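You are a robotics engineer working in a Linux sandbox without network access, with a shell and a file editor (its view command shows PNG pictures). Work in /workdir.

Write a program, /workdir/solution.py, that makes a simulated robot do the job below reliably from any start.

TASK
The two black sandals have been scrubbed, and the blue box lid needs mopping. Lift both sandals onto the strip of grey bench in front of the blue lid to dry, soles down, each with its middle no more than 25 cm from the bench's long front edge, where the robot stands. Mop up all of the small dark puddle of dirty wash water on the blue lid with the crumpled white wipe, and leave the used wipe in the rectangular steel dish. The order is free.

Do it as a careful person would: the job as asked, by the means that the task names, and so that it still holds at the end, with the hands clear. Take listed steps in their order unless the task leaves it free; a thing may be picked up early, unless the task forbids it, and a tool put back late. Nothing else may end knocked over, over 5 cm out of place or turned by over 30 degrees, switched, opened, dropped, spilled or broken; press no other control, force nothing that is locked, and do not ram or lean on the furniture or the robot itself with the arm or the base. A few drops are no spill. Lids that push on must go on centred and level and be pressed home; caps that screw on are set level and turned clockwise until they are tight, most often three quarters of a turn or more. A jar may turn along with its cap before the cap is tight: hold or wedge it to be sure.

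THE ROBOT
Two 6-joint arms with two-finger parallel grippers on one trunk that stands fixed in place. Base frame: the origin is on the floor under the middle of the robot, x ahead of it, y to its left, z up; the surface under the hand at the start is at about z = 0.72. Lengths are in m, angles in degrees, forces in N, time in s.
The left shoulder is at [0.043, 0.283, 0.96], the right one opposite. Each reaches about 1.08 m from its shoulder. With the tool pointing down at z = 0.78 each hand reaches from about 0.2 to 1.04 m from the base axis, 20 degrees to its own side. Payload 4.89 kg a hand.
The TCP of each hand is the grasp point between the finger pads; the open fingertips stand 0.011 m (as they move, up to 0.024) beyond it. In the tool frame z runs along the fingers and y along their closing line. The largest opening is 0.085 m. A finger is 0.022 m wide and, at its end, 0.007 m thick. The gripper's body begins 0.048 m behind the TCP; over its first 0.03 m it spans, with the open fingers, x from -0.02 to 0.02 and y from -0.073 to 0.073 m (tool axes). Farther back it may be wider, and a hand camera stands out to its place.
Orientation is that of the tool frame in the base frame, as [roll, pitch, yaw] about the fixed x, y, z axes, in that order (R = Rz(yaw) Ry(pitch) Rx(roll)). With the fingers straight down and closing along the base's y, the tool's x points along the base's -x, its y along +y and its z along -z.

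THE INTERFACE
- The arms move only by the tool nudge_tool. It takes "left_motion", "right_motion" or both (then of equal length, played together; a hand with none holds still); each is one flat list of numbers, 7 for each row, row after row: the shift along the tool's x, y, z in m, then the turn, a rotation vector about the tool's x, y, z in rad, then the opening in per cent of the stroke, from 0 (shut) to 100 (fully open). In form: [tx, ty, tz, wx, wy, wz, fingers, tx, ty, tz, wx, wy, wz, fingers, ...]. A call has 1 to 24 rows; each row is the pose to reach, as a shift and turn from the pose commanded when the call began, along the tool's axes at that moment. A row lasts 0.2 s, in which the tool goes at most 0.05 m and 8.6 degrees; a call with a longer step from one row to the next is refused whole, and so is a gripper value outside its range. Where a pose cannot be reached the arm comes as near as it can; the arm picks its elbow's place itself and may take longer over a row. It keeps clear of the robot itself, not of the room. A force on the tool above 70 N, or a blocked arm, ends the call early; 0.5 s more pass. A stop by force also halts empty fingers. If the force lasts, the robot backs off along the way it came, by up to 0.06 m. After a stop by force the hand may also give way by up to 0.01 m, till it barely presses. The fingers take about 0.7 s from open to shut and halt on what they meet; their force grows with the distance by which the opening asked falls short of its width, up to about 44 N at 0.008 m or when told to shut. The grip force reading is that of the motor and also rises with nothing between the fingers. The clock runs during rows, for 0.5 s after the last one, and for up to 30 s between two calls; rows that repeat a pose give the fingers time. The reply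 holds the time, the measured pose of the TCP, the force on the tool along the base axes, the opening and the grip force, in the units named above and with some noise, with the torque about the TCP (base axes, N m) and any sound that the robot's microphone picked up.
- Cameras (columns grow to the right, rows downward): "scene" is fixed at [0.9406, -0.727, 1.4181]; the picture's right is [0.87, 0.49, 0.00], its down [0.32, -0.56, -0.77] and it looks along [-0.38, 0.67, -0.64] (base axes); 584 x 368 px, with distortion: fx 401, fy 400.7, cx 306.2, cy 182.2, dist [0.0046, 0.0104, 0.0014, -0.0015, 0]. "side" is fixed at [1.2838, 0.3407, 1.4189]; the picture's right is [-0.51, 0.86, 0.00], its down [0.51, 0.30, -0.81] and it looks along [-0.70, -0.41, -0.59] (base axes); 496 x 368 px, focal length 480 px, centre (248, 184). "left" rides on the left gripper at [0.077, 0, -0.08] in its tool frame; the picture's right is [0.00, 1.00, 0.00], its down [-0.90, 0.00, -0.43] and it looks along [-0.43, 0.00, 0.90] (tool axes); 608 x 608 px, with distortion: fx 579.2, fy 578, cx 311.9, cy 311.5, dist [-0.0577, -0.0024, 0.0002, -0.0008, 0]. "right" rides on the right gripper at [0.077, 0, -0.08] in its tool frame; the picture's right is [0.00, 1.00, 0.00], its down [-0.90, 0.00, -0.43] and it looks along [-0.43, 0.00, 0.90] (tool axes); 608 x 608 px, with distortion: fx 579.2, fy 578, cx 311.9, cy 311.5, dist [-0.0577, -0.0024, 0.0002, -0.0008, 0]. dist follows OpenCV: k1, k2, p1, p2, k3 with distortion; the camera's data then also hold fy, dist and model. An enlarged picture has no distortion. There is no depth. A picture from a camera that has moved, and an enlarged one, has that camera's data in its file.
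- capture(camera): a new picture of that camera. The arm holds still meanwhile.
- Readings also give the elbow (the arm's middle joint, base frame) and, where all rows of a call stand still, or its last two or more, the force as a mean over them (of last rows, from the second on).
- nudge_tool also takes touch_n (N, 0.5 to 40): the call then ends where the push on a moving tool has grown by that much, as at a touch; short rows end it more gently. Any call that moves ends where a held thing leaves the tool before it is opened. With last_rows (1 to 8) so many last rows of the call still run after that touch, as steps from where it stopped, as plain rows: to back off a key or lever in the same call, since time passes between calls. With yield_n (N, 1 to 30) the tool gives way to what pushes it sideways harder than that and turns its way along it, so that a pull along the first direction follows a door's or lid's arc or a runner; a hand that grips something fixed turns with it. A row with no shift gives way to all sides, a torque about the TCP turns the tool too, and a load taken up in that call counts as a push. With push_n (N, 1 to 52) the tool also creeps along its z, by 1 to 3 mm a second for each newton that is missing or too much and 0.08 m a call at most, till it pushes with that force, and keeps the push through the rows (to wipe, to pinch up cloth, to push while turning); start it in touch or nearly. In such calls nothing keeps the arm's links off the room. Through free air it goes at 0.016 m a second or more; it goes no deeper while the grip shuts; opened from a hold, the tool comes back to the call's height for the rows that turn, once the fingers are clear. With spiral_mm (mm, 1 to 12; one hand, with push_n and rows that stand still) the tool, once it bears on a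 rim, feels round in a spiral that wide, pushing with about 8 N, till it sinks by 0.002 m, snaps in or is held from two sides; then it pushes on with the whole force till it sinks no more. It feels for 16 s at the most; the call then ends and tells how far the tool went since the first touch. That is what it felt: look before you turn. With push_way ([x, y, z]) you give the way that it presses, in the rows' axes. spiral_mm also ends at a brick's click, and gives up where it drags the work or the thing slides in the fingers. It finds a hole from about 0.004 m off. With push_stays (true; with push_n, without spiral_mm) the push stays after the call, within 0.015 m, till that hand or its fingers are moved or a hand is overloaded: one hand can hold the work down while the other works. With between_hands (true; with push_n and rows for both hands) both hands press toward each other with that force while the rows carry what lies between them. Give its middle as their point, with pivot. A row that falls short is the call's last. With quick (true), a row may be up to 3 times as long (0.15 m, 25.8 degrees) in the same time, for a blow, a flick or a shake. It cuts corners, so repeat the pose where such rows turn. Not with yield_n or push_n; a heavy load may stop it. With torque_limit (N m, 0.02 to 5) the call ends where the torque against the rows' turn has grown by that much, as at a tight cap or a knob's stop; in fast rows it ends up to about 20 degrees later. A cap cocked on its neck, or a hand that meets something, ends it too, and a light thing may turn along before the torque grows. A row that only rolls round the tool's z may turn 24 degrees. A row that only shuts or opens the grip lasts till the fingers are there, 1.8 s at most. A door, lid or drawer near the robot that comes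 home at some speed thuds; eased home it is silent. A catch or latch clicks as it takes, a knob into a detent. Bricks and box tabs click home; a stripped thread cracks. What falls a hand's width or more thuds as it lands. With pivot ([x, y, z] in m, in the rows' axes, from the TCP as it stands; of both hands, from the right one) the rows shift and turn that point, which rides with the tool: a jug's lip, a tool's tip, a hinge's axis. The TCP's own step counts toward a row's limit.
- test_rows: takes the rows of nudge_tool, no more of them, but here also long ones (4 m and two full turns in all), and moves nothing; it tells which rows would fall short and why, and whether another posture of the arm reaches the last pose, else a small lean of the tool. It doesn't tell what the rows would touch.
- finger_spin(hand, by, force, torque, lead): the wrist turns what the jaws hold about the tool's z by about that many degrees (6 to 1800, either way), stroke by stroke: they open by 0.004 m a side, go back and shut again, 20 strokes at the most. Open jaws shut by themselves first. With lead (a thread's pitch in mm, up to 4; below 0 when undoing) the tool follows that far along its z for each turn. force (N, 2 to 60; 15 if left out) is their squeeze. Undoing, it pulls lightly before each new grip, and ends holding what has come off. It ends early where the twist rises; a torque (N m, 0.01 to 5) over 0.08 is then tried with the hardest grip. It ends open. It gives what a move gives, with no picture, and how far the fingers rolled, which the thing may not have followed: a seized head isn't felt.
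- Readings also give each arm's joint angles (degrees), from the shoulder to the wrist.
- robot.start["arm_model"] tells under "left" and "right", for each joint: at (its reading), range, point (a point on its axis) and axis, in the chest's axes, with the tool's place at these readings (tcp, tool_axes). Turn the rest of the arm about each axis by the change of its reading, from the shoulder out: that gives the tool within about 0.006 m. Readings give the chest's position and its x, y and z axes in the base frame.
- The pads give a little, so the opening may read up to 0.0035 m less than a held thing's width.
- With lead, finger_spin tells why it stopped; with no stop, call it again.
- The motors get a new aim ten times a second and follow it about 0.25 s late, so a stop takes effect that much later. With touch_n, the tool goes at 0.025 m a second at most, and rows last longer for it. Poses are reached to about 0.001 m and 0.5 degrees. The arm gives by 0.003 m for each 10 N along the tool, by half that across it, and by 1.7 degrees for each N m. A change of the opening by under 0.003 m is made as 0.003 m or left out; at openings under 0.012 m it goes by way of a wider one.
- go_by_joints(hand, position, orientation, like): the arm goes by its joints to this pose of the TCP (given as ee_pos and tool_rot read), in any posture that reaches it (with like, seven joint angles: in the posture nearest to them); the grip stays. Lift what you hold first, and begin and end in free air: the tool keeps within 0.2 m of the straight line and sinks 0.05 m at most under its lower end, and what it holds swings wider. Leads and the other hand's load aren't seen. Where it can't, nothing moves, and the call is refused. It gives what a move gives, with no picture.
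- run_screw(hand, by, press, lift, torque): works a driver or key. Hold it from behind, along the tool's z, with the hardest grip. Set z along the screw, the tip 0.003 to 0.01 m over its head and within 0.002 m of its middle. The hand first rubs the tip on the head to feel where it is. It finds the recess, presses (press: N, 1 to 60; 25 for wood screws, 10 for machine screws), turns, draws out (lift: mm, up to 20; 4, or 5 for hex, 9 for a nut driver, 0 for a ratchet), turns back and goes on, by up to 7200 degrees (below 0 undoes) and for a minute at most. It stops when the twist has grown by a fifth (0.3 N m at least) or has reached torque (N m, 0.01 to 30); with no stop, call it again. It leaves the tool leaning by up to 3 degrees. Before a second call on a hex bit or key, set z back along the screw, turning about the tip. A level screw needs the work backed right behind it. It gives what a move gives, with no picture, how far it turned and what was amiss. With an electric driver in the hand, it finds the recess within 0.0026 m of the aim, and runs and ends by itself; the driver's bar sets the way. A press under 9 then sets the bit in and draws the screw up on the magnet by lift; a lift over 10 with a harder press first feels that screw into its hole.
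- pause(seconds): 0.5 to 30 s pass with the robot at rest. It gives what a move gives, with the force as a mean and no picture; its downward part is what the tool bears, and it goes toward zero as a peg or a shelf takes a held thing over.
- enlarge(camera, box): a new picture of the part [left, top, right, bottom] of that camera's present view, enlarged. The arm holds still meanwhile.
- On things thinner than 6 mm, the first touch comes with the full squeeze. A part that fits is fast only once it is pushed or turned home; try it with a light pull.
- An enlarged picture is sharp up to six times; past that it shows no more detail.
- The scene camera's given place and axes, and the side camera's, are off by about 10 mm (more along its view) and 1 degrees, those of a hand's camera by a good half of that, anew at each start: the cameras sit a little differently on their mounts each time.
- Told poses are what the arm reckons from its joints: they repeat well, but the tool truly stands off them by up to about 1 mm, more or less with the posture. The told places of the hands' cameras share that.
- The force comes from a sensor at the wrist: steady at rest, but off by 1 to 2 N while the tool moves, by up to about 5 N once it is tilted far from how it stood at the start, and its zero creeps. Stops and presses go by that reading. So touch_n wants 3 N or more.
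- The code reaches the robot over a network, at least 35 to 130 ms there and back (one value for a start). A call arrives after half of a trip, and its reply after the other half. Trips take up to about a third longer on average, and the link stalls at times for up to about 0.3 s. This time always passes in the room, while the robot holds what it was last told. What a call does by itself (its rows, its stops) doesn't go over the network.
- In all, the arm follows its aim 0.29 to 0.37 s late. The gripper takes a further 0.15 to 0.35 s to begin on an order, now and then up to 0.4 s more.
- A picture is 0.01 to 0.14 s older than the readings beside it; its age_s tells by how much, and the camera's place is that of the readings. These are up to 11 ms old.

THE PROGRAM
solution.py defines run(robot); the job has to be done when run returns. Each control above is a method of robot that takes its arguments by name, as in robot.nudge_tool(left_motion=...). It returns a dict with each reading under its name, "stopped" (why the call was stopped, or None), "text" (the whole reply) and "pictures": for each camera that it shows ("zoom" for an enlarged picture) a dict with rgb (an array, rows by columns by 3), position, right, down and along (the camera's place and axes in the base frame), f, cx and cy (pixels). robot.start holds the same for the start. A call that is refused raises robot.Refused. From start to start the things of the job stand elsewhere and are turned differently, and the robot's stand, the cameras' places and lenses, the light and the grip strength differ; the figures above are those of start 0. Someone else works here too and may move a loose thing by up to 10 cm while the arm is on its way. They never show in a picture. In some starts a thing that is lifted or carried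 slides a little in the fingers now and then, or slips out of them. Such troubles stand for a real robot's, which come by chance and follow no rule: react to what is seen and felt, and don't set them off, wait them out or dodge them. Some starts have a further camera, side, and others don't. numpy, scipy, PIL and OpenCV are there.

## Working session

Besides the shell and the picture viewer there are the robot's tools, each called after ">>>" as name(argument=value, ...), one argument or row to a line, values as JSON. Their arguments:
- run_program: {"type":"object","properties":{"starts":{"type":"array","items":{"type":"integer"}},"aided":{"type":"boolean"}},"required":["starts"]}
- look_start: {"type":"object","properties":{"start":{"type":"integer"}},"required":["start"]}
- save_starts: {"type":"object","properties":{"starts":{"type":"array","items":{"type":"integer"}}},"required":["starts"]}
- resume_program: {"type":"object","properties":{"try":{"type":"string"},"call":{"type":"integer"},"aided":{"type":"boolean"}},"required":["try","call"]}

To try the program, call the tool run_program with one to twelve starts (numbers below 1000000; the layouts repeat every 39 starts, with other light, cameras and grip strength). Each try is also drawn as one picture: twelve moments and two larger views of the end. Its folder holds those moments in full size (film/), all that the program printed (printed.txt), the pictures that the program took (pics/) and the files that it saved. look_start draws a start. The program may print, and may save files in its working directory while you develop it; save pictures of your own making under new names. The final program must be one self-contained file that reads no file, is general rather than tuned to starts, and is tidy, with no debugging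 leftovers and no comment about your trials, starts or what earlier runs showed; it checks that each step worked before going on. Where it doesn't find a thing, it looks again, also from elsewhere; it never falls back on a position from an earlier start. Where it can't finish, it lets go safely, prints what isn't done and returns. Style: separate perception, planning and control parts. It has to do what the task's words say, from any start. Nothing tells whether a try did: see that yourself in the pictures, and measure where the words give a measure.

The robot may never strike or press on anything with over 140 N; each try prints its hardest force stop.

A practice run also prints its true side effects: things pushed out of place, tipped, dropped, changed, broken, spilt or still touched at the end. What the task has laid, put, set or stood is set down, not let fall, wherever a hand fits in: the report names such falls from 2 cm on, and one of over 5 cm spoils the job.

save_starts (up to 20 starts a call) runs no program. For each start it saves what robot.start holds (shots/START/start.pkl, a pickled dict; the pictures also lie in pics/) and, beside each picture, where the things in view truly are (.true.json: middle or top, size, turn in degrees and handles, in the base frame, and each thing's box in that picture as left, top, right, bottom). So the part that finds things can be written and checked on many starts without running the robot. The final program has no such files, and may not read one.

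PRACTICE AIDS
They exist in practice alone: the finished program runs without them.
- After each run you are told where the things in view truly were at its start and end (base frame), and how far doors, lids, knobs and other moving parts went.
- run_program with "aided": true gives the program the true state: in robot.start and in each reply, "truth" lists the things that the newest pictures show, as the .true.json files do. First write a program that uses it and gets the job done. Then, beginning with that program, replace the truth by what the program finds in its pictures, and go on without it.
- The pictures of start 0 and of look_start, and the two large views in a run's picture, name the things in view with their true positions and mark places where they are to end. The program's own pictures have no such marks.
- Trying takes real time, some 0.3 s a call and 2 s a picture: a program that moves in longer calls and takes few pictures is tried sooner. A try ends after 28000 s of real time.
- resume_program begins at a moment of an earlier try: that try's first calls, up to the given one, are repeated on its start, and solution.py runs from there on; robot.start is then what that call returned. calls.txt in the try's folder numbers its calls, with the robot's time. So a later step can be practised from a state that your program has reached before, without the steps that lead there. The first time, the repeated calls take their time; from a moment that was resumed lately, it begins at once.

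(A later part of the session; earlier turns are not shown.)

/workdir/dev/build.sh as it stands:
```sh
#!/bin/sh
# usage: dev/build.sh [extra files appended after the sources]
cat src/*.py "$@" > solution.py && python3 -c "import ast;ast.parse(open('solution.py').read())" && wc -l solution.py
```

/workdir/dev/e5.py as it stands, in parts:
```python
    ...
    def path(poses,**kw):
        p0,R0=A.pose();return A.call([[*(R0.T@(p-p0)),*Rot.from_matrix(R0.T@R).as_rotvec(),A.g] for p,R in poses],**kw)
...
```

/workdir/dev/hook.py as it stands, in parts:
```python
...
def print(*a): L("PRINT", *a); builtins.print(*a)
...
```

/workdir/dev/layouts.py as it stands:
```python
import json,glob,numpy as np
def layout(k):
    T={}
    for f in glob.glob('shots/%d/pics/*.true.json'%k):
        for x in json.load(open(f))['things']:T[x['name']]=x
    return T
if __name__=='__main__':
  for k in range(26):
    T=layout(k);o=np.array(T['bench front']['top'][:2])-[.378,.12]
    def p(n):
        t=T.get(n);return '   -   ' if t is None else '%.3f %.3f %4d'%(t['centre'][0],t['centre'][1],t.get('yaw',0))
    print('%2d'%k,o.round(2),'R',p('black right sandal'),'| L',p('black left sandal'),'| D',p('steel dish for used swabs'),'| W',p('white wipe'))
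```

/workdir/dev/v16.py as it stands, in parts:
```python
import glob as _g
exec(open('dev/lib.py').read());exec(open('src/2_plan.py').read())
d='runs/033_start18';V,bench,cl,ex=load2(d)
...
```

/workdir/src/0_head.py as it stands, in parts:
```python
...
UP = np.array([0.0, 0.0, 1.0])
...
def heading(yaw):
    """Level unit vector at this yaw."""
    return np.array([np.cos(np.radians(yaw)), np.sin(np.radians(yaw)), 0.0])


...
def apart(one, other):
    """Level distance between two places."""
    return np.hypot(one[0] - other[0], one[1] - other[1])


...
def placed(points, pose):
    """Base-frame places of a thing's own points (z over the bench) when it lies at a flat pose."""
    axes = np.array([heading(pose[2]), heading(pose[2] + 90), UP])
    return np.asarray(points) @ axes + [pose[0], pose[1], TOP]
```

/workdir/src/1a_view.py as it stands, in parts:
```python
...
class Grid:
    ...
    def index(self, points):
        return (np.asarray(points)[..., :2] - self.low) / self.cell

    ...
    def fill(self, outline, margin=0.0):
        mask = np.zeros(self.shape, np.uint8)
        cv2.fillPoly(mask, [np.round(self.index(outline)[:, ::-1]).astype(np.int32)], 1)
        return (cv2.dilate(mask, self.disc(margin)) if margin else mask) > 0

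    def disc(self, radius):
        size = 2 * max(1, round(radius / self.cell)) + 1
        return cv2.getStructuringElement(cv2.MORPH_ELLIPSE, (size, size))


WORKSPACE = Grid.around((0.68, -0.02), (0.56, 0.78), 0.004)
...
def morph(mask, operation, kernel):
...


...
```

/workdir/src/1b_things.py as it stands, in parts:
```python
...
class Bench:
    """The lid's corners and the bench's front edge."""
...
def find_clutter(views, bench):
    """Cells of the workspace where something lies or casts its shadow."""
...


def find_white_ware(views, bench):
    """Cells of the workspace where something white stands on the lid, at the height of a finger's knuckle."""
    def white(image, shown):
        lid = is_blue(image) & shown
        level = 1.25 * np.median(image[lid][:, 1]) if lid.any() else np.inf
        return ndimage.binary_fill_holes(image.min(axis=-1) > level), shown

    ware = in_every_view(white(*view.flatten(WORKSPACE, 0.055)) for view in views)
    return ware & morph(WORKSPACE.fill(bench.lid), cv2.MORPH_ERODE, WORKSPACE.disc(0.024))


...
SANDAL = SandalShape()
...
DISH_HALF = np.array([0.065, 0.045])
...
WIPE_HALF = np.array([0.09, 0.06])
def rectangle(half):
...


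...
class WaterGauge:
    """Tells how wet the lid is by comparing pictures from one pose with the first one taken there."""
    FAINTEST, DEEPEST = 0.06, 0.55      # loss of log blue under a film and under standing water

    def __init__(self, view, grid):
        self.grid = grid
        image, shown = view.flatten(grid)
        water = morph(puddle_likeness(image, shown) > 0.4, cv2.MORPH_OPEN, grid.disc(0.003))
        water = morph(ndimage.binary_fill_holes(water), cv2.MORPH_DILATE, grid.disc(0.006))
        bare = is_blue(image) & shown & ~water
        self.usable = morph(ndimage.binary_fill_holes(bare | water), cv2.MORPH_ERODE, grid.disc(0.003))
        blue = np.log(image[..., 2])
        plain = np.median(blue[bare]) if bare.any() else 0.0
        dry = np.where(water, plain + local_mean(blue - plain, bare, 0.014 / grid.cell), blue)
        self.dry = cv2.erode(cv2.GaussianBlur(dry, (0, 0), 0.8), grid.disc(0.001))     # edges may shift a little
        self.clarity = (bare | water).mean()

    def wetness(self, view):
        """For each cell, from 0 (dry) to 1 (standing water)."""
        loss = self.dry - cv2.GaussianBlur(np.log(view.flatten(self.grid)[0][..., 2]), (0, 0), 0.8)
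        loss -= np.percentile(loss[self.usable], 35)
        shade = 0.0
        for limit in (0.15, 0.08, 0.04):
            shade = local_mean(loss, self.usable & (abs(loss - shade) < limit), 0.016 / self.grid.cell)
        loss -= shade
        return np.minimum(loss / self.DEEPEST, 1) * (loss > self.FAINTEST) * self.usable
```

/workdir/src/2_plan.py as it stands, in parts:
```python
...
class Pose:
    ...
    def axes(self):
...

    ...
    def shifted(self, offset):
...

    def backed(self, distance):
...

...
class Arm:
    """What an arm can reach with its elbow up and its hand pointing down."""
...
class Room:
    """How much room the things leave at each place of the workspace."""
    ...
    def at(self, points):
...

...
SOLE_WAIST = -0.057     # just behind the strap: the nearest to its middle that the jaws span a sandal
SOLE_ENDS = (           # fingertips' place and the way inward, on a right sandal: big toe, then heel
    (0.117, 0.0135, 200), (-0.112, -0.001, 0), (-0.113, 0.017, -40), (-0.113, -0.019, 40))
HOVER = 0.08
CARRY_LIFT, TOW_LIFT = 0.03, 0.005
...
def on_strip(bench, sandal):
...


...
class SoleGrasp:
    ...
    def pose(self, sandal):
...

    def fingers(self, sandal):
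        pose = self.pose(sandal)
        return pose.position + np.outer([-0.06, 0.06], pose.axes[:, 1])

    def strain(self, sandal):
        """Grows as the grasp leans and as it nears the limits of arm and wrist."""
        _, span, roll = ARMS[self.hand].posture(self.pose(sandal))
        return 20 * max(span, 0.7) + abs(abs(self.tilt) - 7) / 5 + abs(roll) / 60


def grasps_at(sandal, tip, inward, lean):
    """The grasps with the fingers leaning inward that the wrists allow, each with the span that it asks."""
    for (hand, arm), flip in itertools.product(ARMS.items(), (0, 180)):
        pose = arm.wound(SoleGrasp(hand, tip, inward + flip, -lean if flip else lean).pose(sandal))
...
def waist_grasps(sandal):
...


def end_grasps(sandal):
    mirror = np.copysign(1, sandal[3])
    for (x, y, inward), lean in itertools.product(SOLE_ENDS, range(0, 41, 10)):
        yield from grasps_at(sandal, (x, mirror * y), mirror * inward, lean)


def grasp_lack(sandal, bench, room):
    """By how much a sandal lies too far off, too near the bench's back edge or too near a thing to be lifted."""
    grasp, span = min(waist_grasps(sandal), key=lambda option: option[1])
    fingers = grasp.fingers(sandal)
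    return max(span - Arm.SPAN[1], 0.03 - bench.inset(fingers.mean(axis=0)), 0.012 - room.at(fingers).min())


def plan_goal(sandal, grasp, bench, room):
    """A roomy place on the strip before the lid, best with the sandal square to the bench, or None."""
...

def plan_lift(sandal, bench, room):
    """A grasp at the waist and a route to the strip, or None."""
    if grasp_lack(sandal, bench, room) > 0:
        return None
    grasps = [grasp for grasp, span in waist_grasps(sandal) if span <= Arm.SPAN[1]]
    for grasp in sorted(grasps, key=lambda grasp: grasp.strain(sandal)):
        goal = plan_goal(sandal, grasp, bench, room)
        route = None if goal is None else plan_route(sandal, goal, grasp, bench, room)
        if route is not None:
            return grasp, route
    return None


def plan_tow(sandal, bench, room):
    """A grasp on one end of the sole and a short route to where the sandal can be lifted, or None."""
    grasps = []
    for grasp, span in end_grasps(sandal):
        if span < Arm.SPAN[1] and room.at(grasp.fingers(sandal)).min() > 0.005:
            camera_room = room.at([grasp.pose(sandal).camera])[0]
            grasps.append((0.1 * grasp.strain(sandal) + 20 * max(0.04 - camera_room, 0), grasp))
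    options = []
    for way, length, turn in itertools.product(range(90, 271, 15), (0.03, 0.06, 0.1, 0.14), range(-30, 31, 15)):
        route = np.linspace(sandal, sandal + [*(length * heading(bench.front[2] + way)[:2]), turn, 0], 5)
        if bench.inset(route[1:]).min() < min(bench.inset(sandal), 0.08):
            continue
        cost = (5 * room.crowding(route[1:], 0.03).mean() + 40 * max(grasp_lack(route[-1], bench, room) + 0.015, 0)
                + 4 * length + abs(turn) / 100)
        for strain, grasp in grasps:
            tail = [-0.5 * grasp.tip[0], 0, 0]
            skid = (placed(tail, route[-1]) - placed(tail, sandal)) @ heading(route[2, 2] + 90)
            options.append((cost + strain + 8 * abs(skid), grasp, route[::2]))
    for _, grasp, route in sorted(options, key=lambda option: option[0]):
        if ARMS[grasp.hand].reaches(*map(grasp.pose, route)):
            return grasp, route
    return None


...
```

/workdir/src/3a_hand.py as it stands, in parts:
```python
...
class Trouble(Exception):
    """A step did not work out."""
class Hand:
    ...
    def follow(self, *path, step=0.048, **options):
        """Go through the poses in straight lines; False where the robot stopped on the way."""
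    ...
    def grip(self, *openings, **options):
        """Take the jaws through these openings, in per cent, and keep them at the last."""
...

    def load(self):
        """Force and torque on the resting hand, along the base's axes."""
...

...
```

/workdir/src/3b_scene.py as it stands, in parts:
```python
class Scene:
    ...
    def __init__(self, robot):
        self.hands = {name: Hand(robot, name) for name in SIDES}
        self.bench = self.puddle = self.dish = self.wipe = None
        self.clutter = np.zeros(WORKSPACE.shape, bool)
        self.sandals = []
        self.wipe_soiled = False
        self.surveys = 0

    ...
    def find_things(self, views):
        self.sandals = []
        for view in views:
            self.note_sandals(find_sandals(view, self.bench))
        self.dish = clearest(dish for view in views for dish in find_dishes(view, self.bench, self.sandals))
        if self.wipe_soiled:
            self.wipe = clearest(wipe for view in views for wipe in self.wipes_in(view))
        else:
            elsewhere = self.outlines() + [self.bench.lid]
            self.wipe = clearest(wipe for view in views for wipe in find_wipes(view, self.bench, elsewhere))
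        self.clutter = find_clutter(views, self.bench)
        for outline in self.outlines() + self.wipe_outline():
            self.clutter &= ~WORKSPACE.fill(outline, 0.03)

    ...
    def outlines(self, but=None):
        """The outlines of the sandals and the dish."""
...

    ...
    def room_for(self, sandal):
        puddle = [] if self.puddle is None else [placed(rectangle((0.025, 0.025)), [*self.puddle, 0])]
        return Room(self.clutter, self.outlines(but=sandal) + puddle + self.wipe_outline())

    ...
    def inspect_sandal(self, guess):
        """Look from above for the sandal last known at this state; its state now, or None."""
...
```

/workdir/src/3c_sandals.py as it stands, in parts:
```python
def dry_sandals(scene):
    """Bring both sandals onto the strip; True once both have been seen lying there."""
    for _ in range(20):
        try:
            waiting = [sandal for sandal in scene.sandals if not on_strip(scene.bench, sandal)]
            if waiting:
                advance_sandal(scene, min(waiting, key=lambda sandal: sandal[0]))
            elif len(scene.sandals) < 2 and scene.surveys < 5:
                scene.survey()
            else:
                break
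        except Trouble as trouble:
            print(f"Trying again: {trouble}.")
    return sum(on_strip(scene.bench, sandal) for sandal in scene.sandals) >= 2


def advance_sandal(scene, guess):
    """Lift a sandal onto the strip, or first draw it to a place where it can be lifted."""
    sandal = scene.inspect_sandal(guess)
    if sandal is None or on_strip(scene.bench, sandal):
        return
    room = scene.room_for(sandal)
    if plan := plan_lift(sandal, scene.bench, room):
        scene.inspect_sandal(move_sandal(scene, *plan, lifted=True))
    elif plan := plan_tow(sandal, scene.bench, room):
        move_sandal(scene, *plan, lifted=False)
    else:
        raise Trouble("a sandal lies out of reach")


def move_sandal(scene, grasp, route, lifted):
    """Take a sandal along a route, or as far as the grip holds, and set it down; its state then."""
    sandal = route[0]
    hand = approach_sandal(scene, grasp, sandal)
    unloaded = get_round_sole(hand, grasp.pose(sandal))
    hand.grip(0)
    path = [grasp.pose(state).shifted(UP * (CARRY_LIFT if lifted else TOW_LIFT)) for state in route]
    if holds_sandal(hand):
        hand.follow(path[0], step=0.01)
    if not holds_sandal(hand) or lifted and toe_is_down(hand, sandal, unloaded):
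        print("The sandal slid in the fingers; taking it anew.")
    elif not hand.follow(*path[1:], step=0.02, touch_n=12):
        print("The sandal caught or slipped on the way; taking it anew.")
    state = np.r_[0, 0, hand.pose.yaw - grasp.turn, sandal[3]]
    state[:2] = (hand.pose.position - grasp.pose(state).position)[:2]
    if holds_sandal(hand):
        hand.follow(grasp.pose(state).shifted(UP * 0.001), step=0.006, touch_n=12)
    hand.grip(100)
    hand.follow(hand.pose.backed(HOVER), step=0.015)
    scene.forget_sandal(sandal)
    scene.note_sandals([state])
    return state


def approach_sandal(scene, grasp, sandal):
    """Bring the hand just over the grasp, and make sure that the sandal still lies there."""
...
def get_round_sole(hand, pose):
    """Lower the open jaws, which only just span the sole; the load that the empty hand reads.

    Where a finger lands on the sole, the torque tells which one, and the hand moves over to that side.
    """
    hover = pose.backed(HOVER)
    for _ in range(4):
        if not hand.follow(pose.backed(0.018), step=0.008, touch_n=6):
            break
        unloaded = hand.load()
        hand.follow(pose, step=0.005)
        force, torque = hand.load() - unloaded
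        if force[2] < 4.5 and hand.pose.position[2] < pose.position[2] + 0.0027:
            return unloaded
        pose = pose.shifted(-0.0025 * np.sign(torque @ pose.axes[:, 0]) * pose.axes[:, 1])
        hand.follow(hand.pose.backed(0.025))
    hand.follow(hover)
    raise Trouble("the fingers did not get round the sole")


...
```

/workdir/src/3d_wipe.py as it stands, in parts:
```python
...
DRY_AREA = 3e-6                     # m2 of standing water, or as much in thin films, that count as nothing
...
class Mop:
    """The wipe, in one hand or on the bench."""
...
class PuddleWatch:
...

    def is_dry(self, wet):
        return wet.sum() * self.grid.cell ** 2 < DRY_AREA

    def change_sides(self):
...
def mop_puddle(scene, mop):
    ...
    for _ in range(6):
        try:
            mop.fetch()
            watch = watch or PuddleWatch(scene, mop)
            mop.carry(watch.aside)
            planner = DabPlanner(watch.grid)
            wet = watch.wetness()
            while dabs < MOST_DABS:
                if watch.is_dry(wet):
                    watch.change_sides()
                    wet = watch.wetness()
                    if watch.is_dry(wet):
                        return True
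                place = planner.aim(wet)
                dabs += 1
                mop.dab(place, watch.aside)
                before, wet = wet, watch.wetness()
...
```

View /workdir/view/a.png

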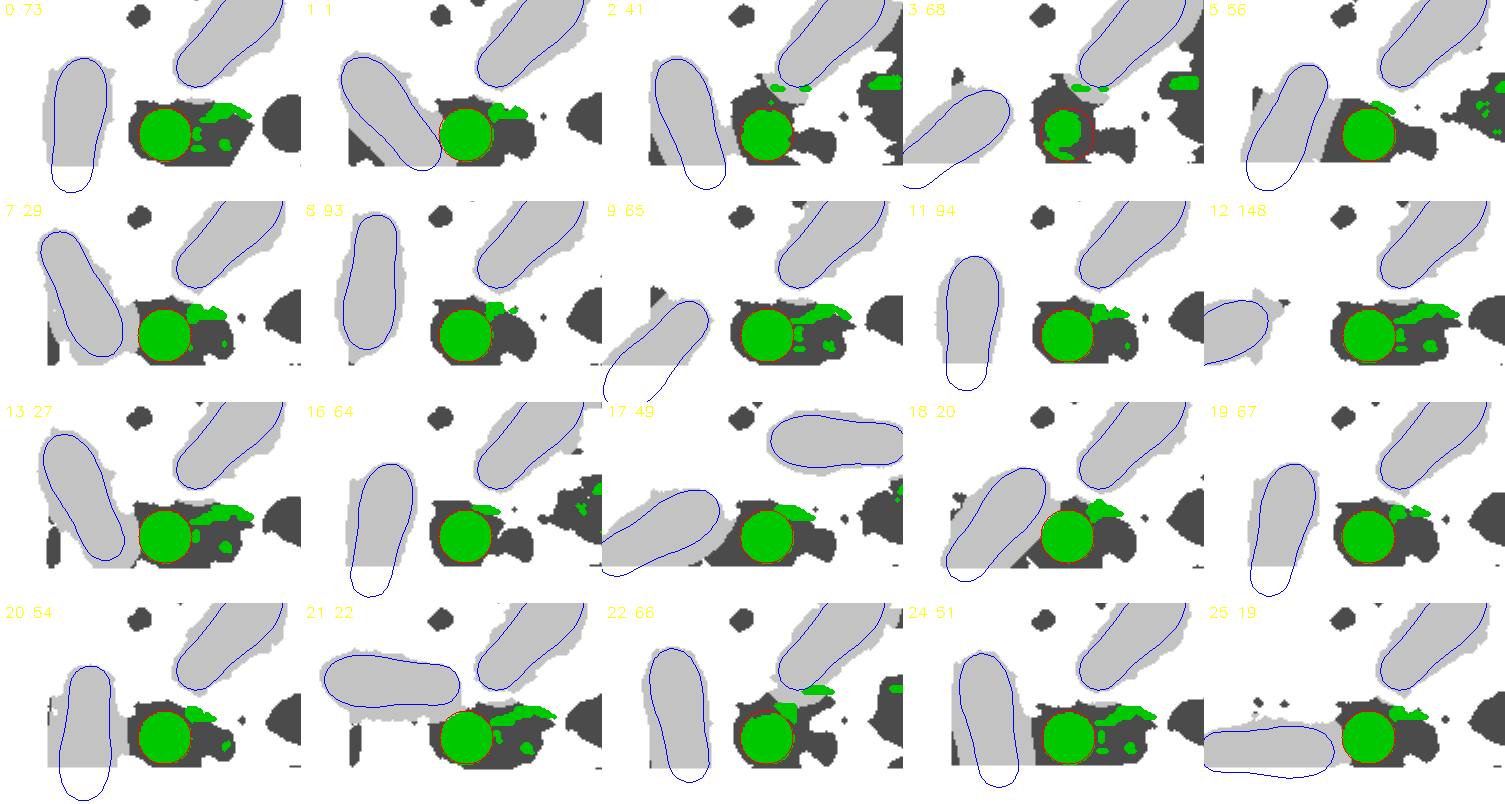

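```bash
cd /workdir; python3 - <<'E'
p='src/1b_things.py';s=open(p).read()
s=s.replace("""    return ware & morph(WORKSPACE.fill(bench.lid), cv2.MORPH_ERODE, WORKSPACE.disc(0.024))
""","""    ware &= morph(WORKSPACE.fill(bench.lid), cv2.MORPH_ERODE, WORKSPACE.disc(0.02))
    return morph(morph(ware, cv2.MORPH_OPEN, WORKSPACE.disc(0.024)), cv2.MORPH_DILATE, WORKSPACE.disc(0.004))
""")
open(p,'w').write(s)

p='src/2_plan.py';s=open(p).read()
s=s.replace("""SOLE_ENDS = (           # fingertips' place and the way inward, on a right sandal: big toe, then heel
    (0.117, 0.0135, 200), (-0.112, -0.001, 0), (-0.113, 0.017, -40), (-0.113, -0.019, 40))
""","""SOLE_ENDS = (           # on a right sandal: the fingertips' place, the way inward, and how poor the hold is
    (0.117, 0.0135, 200, 0.0), (0.12, 0.0025, 180, 0.3), (0.1215, -0.0075, 165, 0.6),
    (-0.112, -0.001, 0, 0.0), (-0.113, 0.017, -40, 0.0), (-0.113, -0.019, 40, 0.0))
FINGER_OUTSIDES = np.array([[x, side * y, z] for x in (-0.011, 0.011) for side in (1, -1)
                            for y, z in ((0.052, 0.005), (0.07, -0.04))])      # tips and knuckles, tool frame
""")
s=s.replace("""        return pose.position + np.outer([-0.06, 0.06], pose.axes[:, 1])
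""","""        return pose.position + FINGER_OUTSIDES @ pose.axes.T
""")
s=s.replace('''        return 20 * max(span, 0.7) + abs(abs(self.tilt) - 7) / 5 + abs(roll) / 60
''','''        return 20 * max(span, 0.7) + abs(abs(self.tilt) - 7) / 5 + abs(roll) / 60

    def failures(self, failed):
        """How many of the failed grasps were at the same place of the sole."""
        return sum(apart(self.tip, other.tip) < 0.001 for other in failed)
''')
s=s.replace('''    for (x, y, inward), lean in itertools.product(SOLE_ENDS, range(0, 41, 10)):
        yield from grasps_at(sandal, (x, mirror * y), mirror * inward, lean)
''','''    for (x, y, inward, poorness), lean in itertools.product(SOLE_ENDS, range(0, 41, 10)):
        for grasp, span in grasps_at(sandal, (x, mirror * y), mirror * inward, lean):
            if span < Arm.SPAN[1]:
                yield grasp, poorness
''')
s=s.replace("0.012 - room.at(fingers).min())","0.005 - room.at(fingers).min())")
old=s[s.index("def plan_lift"):s.index("        goal = plan_goal(")]
s=s.replace(old,'''def plan_lift(sandal, bench, room, failed):
    """A grasp at the waist and a route to the strip, or None."""
    if grasp_lack(sandal, bench, room) > 0:
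        return None
    grasps = [grasp for grasp, span in waist_grasps(sandal)
              if span <= Arm.SPAN[1] and room.at(grasp.fingers(sandal)).min() > 0.003]
    for grasp in sorted(grasps, key=lambda grasp: grasp.strain(sandal) + 5 * grasp.failures(failed)):
''')
old=s[s.index("def plan_tow"):s.index("    options = []\n    for way")]
s=s.replace(old,'''def plan_tow(sandal, bench, room, failed):
    """A grasp on one end of the sole and a short route to where the sandal can be lifted, or None."""
    grasps = []
    for grasp, poorness in end_grasps(sandal):
        finger_room, camera_room = room.at(grasp.fingers(sandal)).min(), room.at([grasp.pose(sandal).camera])[0]
        if finger_room > -0.004:
            cramp = 100 * max(0.008 - finger_room, 0) + 20 * max(0.04 - camera_room, 0)
            grasps.append((0.1 * grasp.strain(sandal) + poorness + cramp + 0.5 * grasp.failures(failed), grasp))
''')
open(p,'w').write(s)

p='src/3b_scene.py';s=open(p).read()
s=s.replace("        self.clutter = np.zeros(WORKSPACE.shape, bool)\n","        self.clutter, self.white_ware = np.zeros((2, *WORKSPACE.shape), bool)\n")
s=s.replace("        self.clutter = find_clutter(views, self.bench)\n","        self.clutter, self.white_ware = find_clutter(views, self.bench), find_white_ware(views, self.bench)\n")
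s=s.replace("Room(self.clutter, self.outlines(but=sandal)","Room(self.clutter | self.white_ware, self.outlines(but=sandal)")
open(p,'w').write(s)

p='src/3c_sandals.py';s=open(p).read()
s=s.replace('''    for _ in range(20):
        try:
            waiting''','''    failed = []
    for _ in range(20):
        try:
            waiting''')
s=s.replace("key=lambda sandal: sandal[0]))","key=lambda sandal: sandal[0]), failed)")
old=s[s.index("def advance_sandal"):s.index("def move_sandal")]
s=s.replace(old,'''def advance_sandal(scene, guess, failed):
    """Lift a sandal onto the strip, or first draw it to a place where it can be lifted.

    failed: the grasps that have not brought a sandal on; it is added to here.
    """
    sandal = scene.inspect_sandal(guess)
    if sandal is None or on_strip(scene.bench, sandal):
        return
    room = scene.room_for(sandal)
    lift = plan_lift(sandal, scene.bench, room, failed)
    plan = lift or plan_tow(sandal, scene.bench, room, failed)
    if plan is None:
        raise Trouble("a sandal lies out of reach")
    grasp, route = plan
    hand = approach_sandal(scene, grasp, sandal)
    failed.append(grasp)
    moved = scene.inspect_sandal(move_sandal(scene, hand, grasp, route, lifted=lift is not None))
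    if moved is not None and apart(moved, sandal) > 0.015:
        failed.clear()


''')
s=s.replace('''def move_sandal(scene, grasp, route, lifted):''','''def move_sandal(scene, hand, grasp, route, lifted):''')
s=s.replace('''    sandal = route[0]
    hand = approach_sandal(scene, grasp, sandal)
''','''    sandal = route[0]
''')
old=s[s.index("    hover = pose.backed(HOVER)\n    for _ in range(4)"):s.index("    hand.follow(hover)\n    raise")]
s=s.replace(old,'''    aim = pose
    for correction in (0.0024, 0.0012, 0.0006, 0.0):
        if not hand.follow(aim.backed(0.018), step=0.008, touch_n=6):
            break
        unloaded = hand.load()
        hand.follow(aim, step=0.005)
        force, torque = hand.load() - unloaded
        if force[2] < 4.5 and hand.pose.position[2] < aim.position[2] + 0.0027:
            return unloaded
        aim = aim.shifted(-correction * np.sign(torque @ aim.axes[:, 0]) * aim.axes[:, 1])
        hand.follow(hand.pose.backed(0.025))
''').replace("    hand.follow(hover)\n    raise","    hand.follow(pose.backed(HOVER))\n    raise")
open(p,'w').write(s)
E
python3 dev/mkscenes.py >/dev/null
cat > dev/p6.py <<'E'
import glob as _g,sys,time,pickle
for _f in sorted(_g.glob('src/[012]*.py')):exec(compile(open(_f).read(),_f,'exec'))
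sys.path.insert(0,'dev');from layouts import layout
np.set_printoptions(precision=3,suppress=True,linewidth=200)
SC=pickle.load(open('dev/scenes.pkl','rb'))
def sim(k,s1=None):
    lid,front,cl,ww=SC[k];cl=cl.copy();T=layout(k);o=np.array(T['bench front']['top'][:2])-[.378,.12];bench=Bench(lid,front)
    S=[np.r_[T[n]['centre'][:2],T[n]['yaw'],h] for n,h in(('black right sandal',1),('black left sandal',-1))]
    d=T['steel dish for used swabs'];d=np.r_[d['centre'][:2],d['yaw']];w=np.r_[o+[.757,-.394],84]
    fixed=[placed(rectangle(DISH_HALF),d),placed(rectangle(WIPE_HALF),w),placed(rectangle((.025,.025)),[*(o+[.681,.03]),0])]
    for f in fixed[:2]+[placed(SANDAL.outline,s) for s in S]:cl&=~WORKSPACE.fill(f,.03)
    if s1 is not None:
        S[1]=s1(o);cl&=~WORKSPACE.fill(placed(SANDAL.outline,S[1]),.03)
    bowl=o+[.918,.08]
    def gap(P):return 1e3*(np.linalg.norm(P[...,:2]-bowl,axis=-1).min()-.055)
    out='%d %s gap%.0f'%(k,(S[1][:3]-[*o,0]).round(2),gap(placed(SANDAL.outline,S[1])))
    for i in np.argsort([s[0] for s in S]):
        for it in range(6):
            s=S[i];cl&=~WORKSPACE.fill(placed(SANDAL.outline,s),.03);room=Room(cl|ww,fixed+[placed(SANDAL.outline,S[1-i])]);pl=lift=plan_lift(s,bench,room,[])
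            pl=pl or plan_tow(s,bench,room,[])
            if pl is None:out+=' NOTOW';break
            g,r=pl;S[i]=r[-1];R=np.r_[np.linspace(r[0],r[1],8),np.linspace(r[1],r[2],8)]
            gaps='f%.0f/%.0f s%.0f'%(gap(g.fingers(s)),gap(np.array([g.fingers(x) for x in R])),gap(np.array([placed(SANDAL.outline,x) for x in R])))
            if not lift:out+=' tow(%s %.0f,%.0f t%d d%s %s)'%(g.hand[0],*np.array(g.tip)*1e3,g.tilt,((r[-1]-s)[:3]*[100,100,1]).round().astype(int),gaps);continue
            out+=' LIFT(%s t%d %s)'%(g.hand[0],g.tilt,gaps) if i else ' ok'
            break
    print(out,flush=True)
if len(sys.argv)<2:
    for k in sorted(SC):sim(k)
else:
    for seed in range(int(sys.argv[1]),int(sys.argv[2])):
        rng=np.random.default_rng(seed)
        def s1(o):
            while True:
                s=np.r_[o+[rng.uniform(.8,.935),rng.uniform(-.2,-.04)],rng.uniform(-180,180),-1];P=placed(SANDAL.outline,s)[:,:2]-o
                if 0<np.linalg.norm(P-[.918,.08],axis=1).min()-.055<.04 and np.linalg.norm(P-[.681,.03],axis=1).min()>.04:return s
        sim(rng.choice(sorted(SC)),s1)
E
python3 dev/p6.py
```

```text
0 [  0.9  -0.1 173. ] gap73 ok tow(r 117,-14 t0 d[-6  0  0] f72/72 s73) LIFT(r t0 f60/60 s87)
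1 [   0.88   -0.07 -141.  ] gap1 ok tow(r 117,-14 t10 d[-10 -10   0] f161/161 s1) LIFT(r t-5 f142/142 s104)
2 [   0.9    -0.07 -162.  ] gap41 ok tow(l 117,-14 t10 d[-14   0 -15] f113/113 s37) LIFT(l t0 f69/69 s65)
3 [  0.93  -0.15 128.  ] gap68 ok tow(l 117,-14 t-20 d[ -6   2 -30] f29/26 s42) tow(r -113,19 t-10 d[-1 -3  0] f253/253 s42) LIFT(r t5 f228/179 s71)
5 [  0.91  -0.08 -25.  ] gap56 ok LIFT(l t10 f26/26 s56)
7 [ 0.84 -0.09 26.  ] gap29 ok LIFT(r t5 f145/145 s29)
8 [ 0.81 -0.11 -6.  ] gap93 ok LIFT(r t5 f129/129 s93)
9 [  0.96  -0.14 -43.  ] gap65 ok LIFT(r t5 f72/72 s65)
11 [  0.9   -0.12 175.  ] gap94 ok tow(l 117,-14 t10 d[-10   0   0] f98/98 s94) LIFT(r t-5 f86/86 s109)
12 [  0.93  -0.25 114.  ] gap148 ok LIFT(r t0 f300/205 s148)
13 [   0.84   -0.08 -155.  ] gap27 ok tow(r 117,-14 t0 d[-6 -2  0] f169/169 s27) LIFT(r t-5 f76/76 s50)
16 [  0.91  -0.09 168.  ] gap64 ok tow(r 117,-14 t-10 d[-14   0  15] f58/58 s64) LIFT(l t-5 f75/75 s81)
17 [  0.91  -0.14 119.  ] gap49 ok tow(r -113,19 t10 d[ -2  -2 -15] f252/252 s49) LIFT(r t-5 f218/193 s61)
18 [  0.9   -0.06 141.  ] gap20 ok tow(l 120,-2 t0 d[-5  3  0] f9/9 s20) tow(r -113,19 t-30 d[ -2   2 -15] f136/136 s26) LIFT(r t-5 f38/38 s26)
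19 [  0.91  -0.1  166.  ] gap67 ok tow(r 117,-14 t-10 d[-10   0  15] f57/57 s67) LIFT(r t0 f60/60 s75)
20 [ 0.91 -0.08 -4.  ] gap54 ok LIFT(r t10 f42/42 s45)
21 [  0.81  -0.07 -93.  ] gap22 ok LIFT(l t5 f33/33 s22)
22 [   0.88   -0.09 -170.  ] gap66 ok tow(r 117,-14 t10 d[-10  -3   0] f128/128 s66) LIFT(r t0 f91/91 s92)
24 [   0.88   -0.08 -170.  ] gap51 ok tow(r 117,-14 t10 d[-10  -3   0] f110/110 s51) LIFT(r t-5 f69/69 s74)
25 [ 0.95 -0.12 90.  ] gap19 ok LIFT(r t20 f193/193 s19)
```

```bash
cd /workdir; (python3 dev/p6.py 0 30 > /tmp/a.txt & python3 dev/p6.py 30 60 > /tmp/b.txt; wait); cat /tmp/a.txt /tmp/b.txt | sed 's/  */ /g' | grep 'NOTOW\|f-\|/-\| s-\|f[0-4]/\|/[0-4] \|tow.*tow.*tow'; cat /tmp/a.txt /tmp/b.txt | grep -c LIFT
```

```text
60
```

```bash
cd /workdir; python3 - <<'E'
p='src/1b_things.py';s=open(p).read()
s=s.replace("FAINTEST, DEEPEST = 0.06, 0.55 ","FAINTEST, DEEPEST = 0.045, 0.55")
open(p,'w').write(s)
p='src/3d_wipe.py';s=open(p).read()
s=s.replace('''    def is_dry(self, wet):
        return wet.sum() * self.grid.cell ** 2 < DRY_AREA
''','''    def is_dry(self, wet, dabs):
        """The faintest marks count for less the longer they outlast the dabbing: the lid has its own."""
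        return wet.sum() * self.grid.cell ** 2 < DRY_AREA * max(1, dabs / 4 - 3)
''').replace("watch.is_dry(wet)","watch.is_dry(wet, dabs)")
open(p,'w').write(s)
E
cat > dev/faults.py <<'E'

# ---- fault injection for testing recovery (development only) ----
import os
_F = {}
def _fault(robot):
    T = {t["name"]: t for t in robot.start["truth"]}
    c = T["black left sandal"]["centre"]; key = (round(c[0], 3), round(c[1], 3))
    return _FAULTS.get(key)
_FAULTS = __FAULTS__
_run2 = run
def run(robot):
    _F["kind"] = _fault(robot); builtins.print("FAULT", _F["kind"]); _run2(robot)
_dab3 = Mop.dab
def _dab4(s, place, aside):
    _F["n"] = _F.get("n", 0) + 1
    k = _F["kind"]
    if k == "lid" and _F["n"] == 3:
        s.hand.follow(aside.shifted(np.array([0, .04, -.02]))); s.hand.grip(60); s.hand.follow(aside.shifted(np.array([0, .04, .02]))); s.hand.grip(0)
    if k == "bench" and _F["n"] == 4:
        p = aside.shifted(np.array([.1, -.2, 0])); s.hand.follow(p, p.shifted(-.02 * UP)); s.hand.grip(60); s.hand.follow(p.shifted(.03 * UP)); s.hand.grip(0)
    _dab3(s, place, aside)
Mop.dab = _dab4
_sw = stow_wipe
def stow_wipe(scene, mop):
    k = _F["kind"]
    if isinstance(k, tuple): scene.dish = scene.dish + [*(k[0] * heading(scene.dish[2])[:2] + k[1] * heading(scene.dish[2] + 90)[:2]), 0]
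    return _sw(scene, mop)
E
python3 - <<'E'
import sys;sys.path.insert(0,'/workdir/dev');import os;os.chdir('/workdir')
from layouts import layout
F={4:'lid',6:'bench',10:(0,.05),14:(.07,0),15:(0,-.1),23:(.03,.03),21:'lid',25:(-.04,0)}
D={}
for k,v in F.items():
    c=layout(k)['black left sandal']['centre'];D[(round(c[0],3),round(c[1],3))]=v
open('dev/faults_gen.py','w').write(open('dev/faults.py').read().replace('__FAULTS__',repr(D)));print(D)
E
dev/build.sh dev/hook.py dev/faults_gen.py
```

```text
{(0.893, -0.045): 'lid', (0.89, -0.044): 'bench', (0.945, 0.027): (0, 0.05), (0.899, -0.058): (0.07, 0), (0.873, -0.029): (0, -0.1), (0.944, -0.002): (0.03, 0.03), (0.809, -0.068): 'lid', (0.948, -0.074): (-0.04, 0)}
1670 solution.py
```

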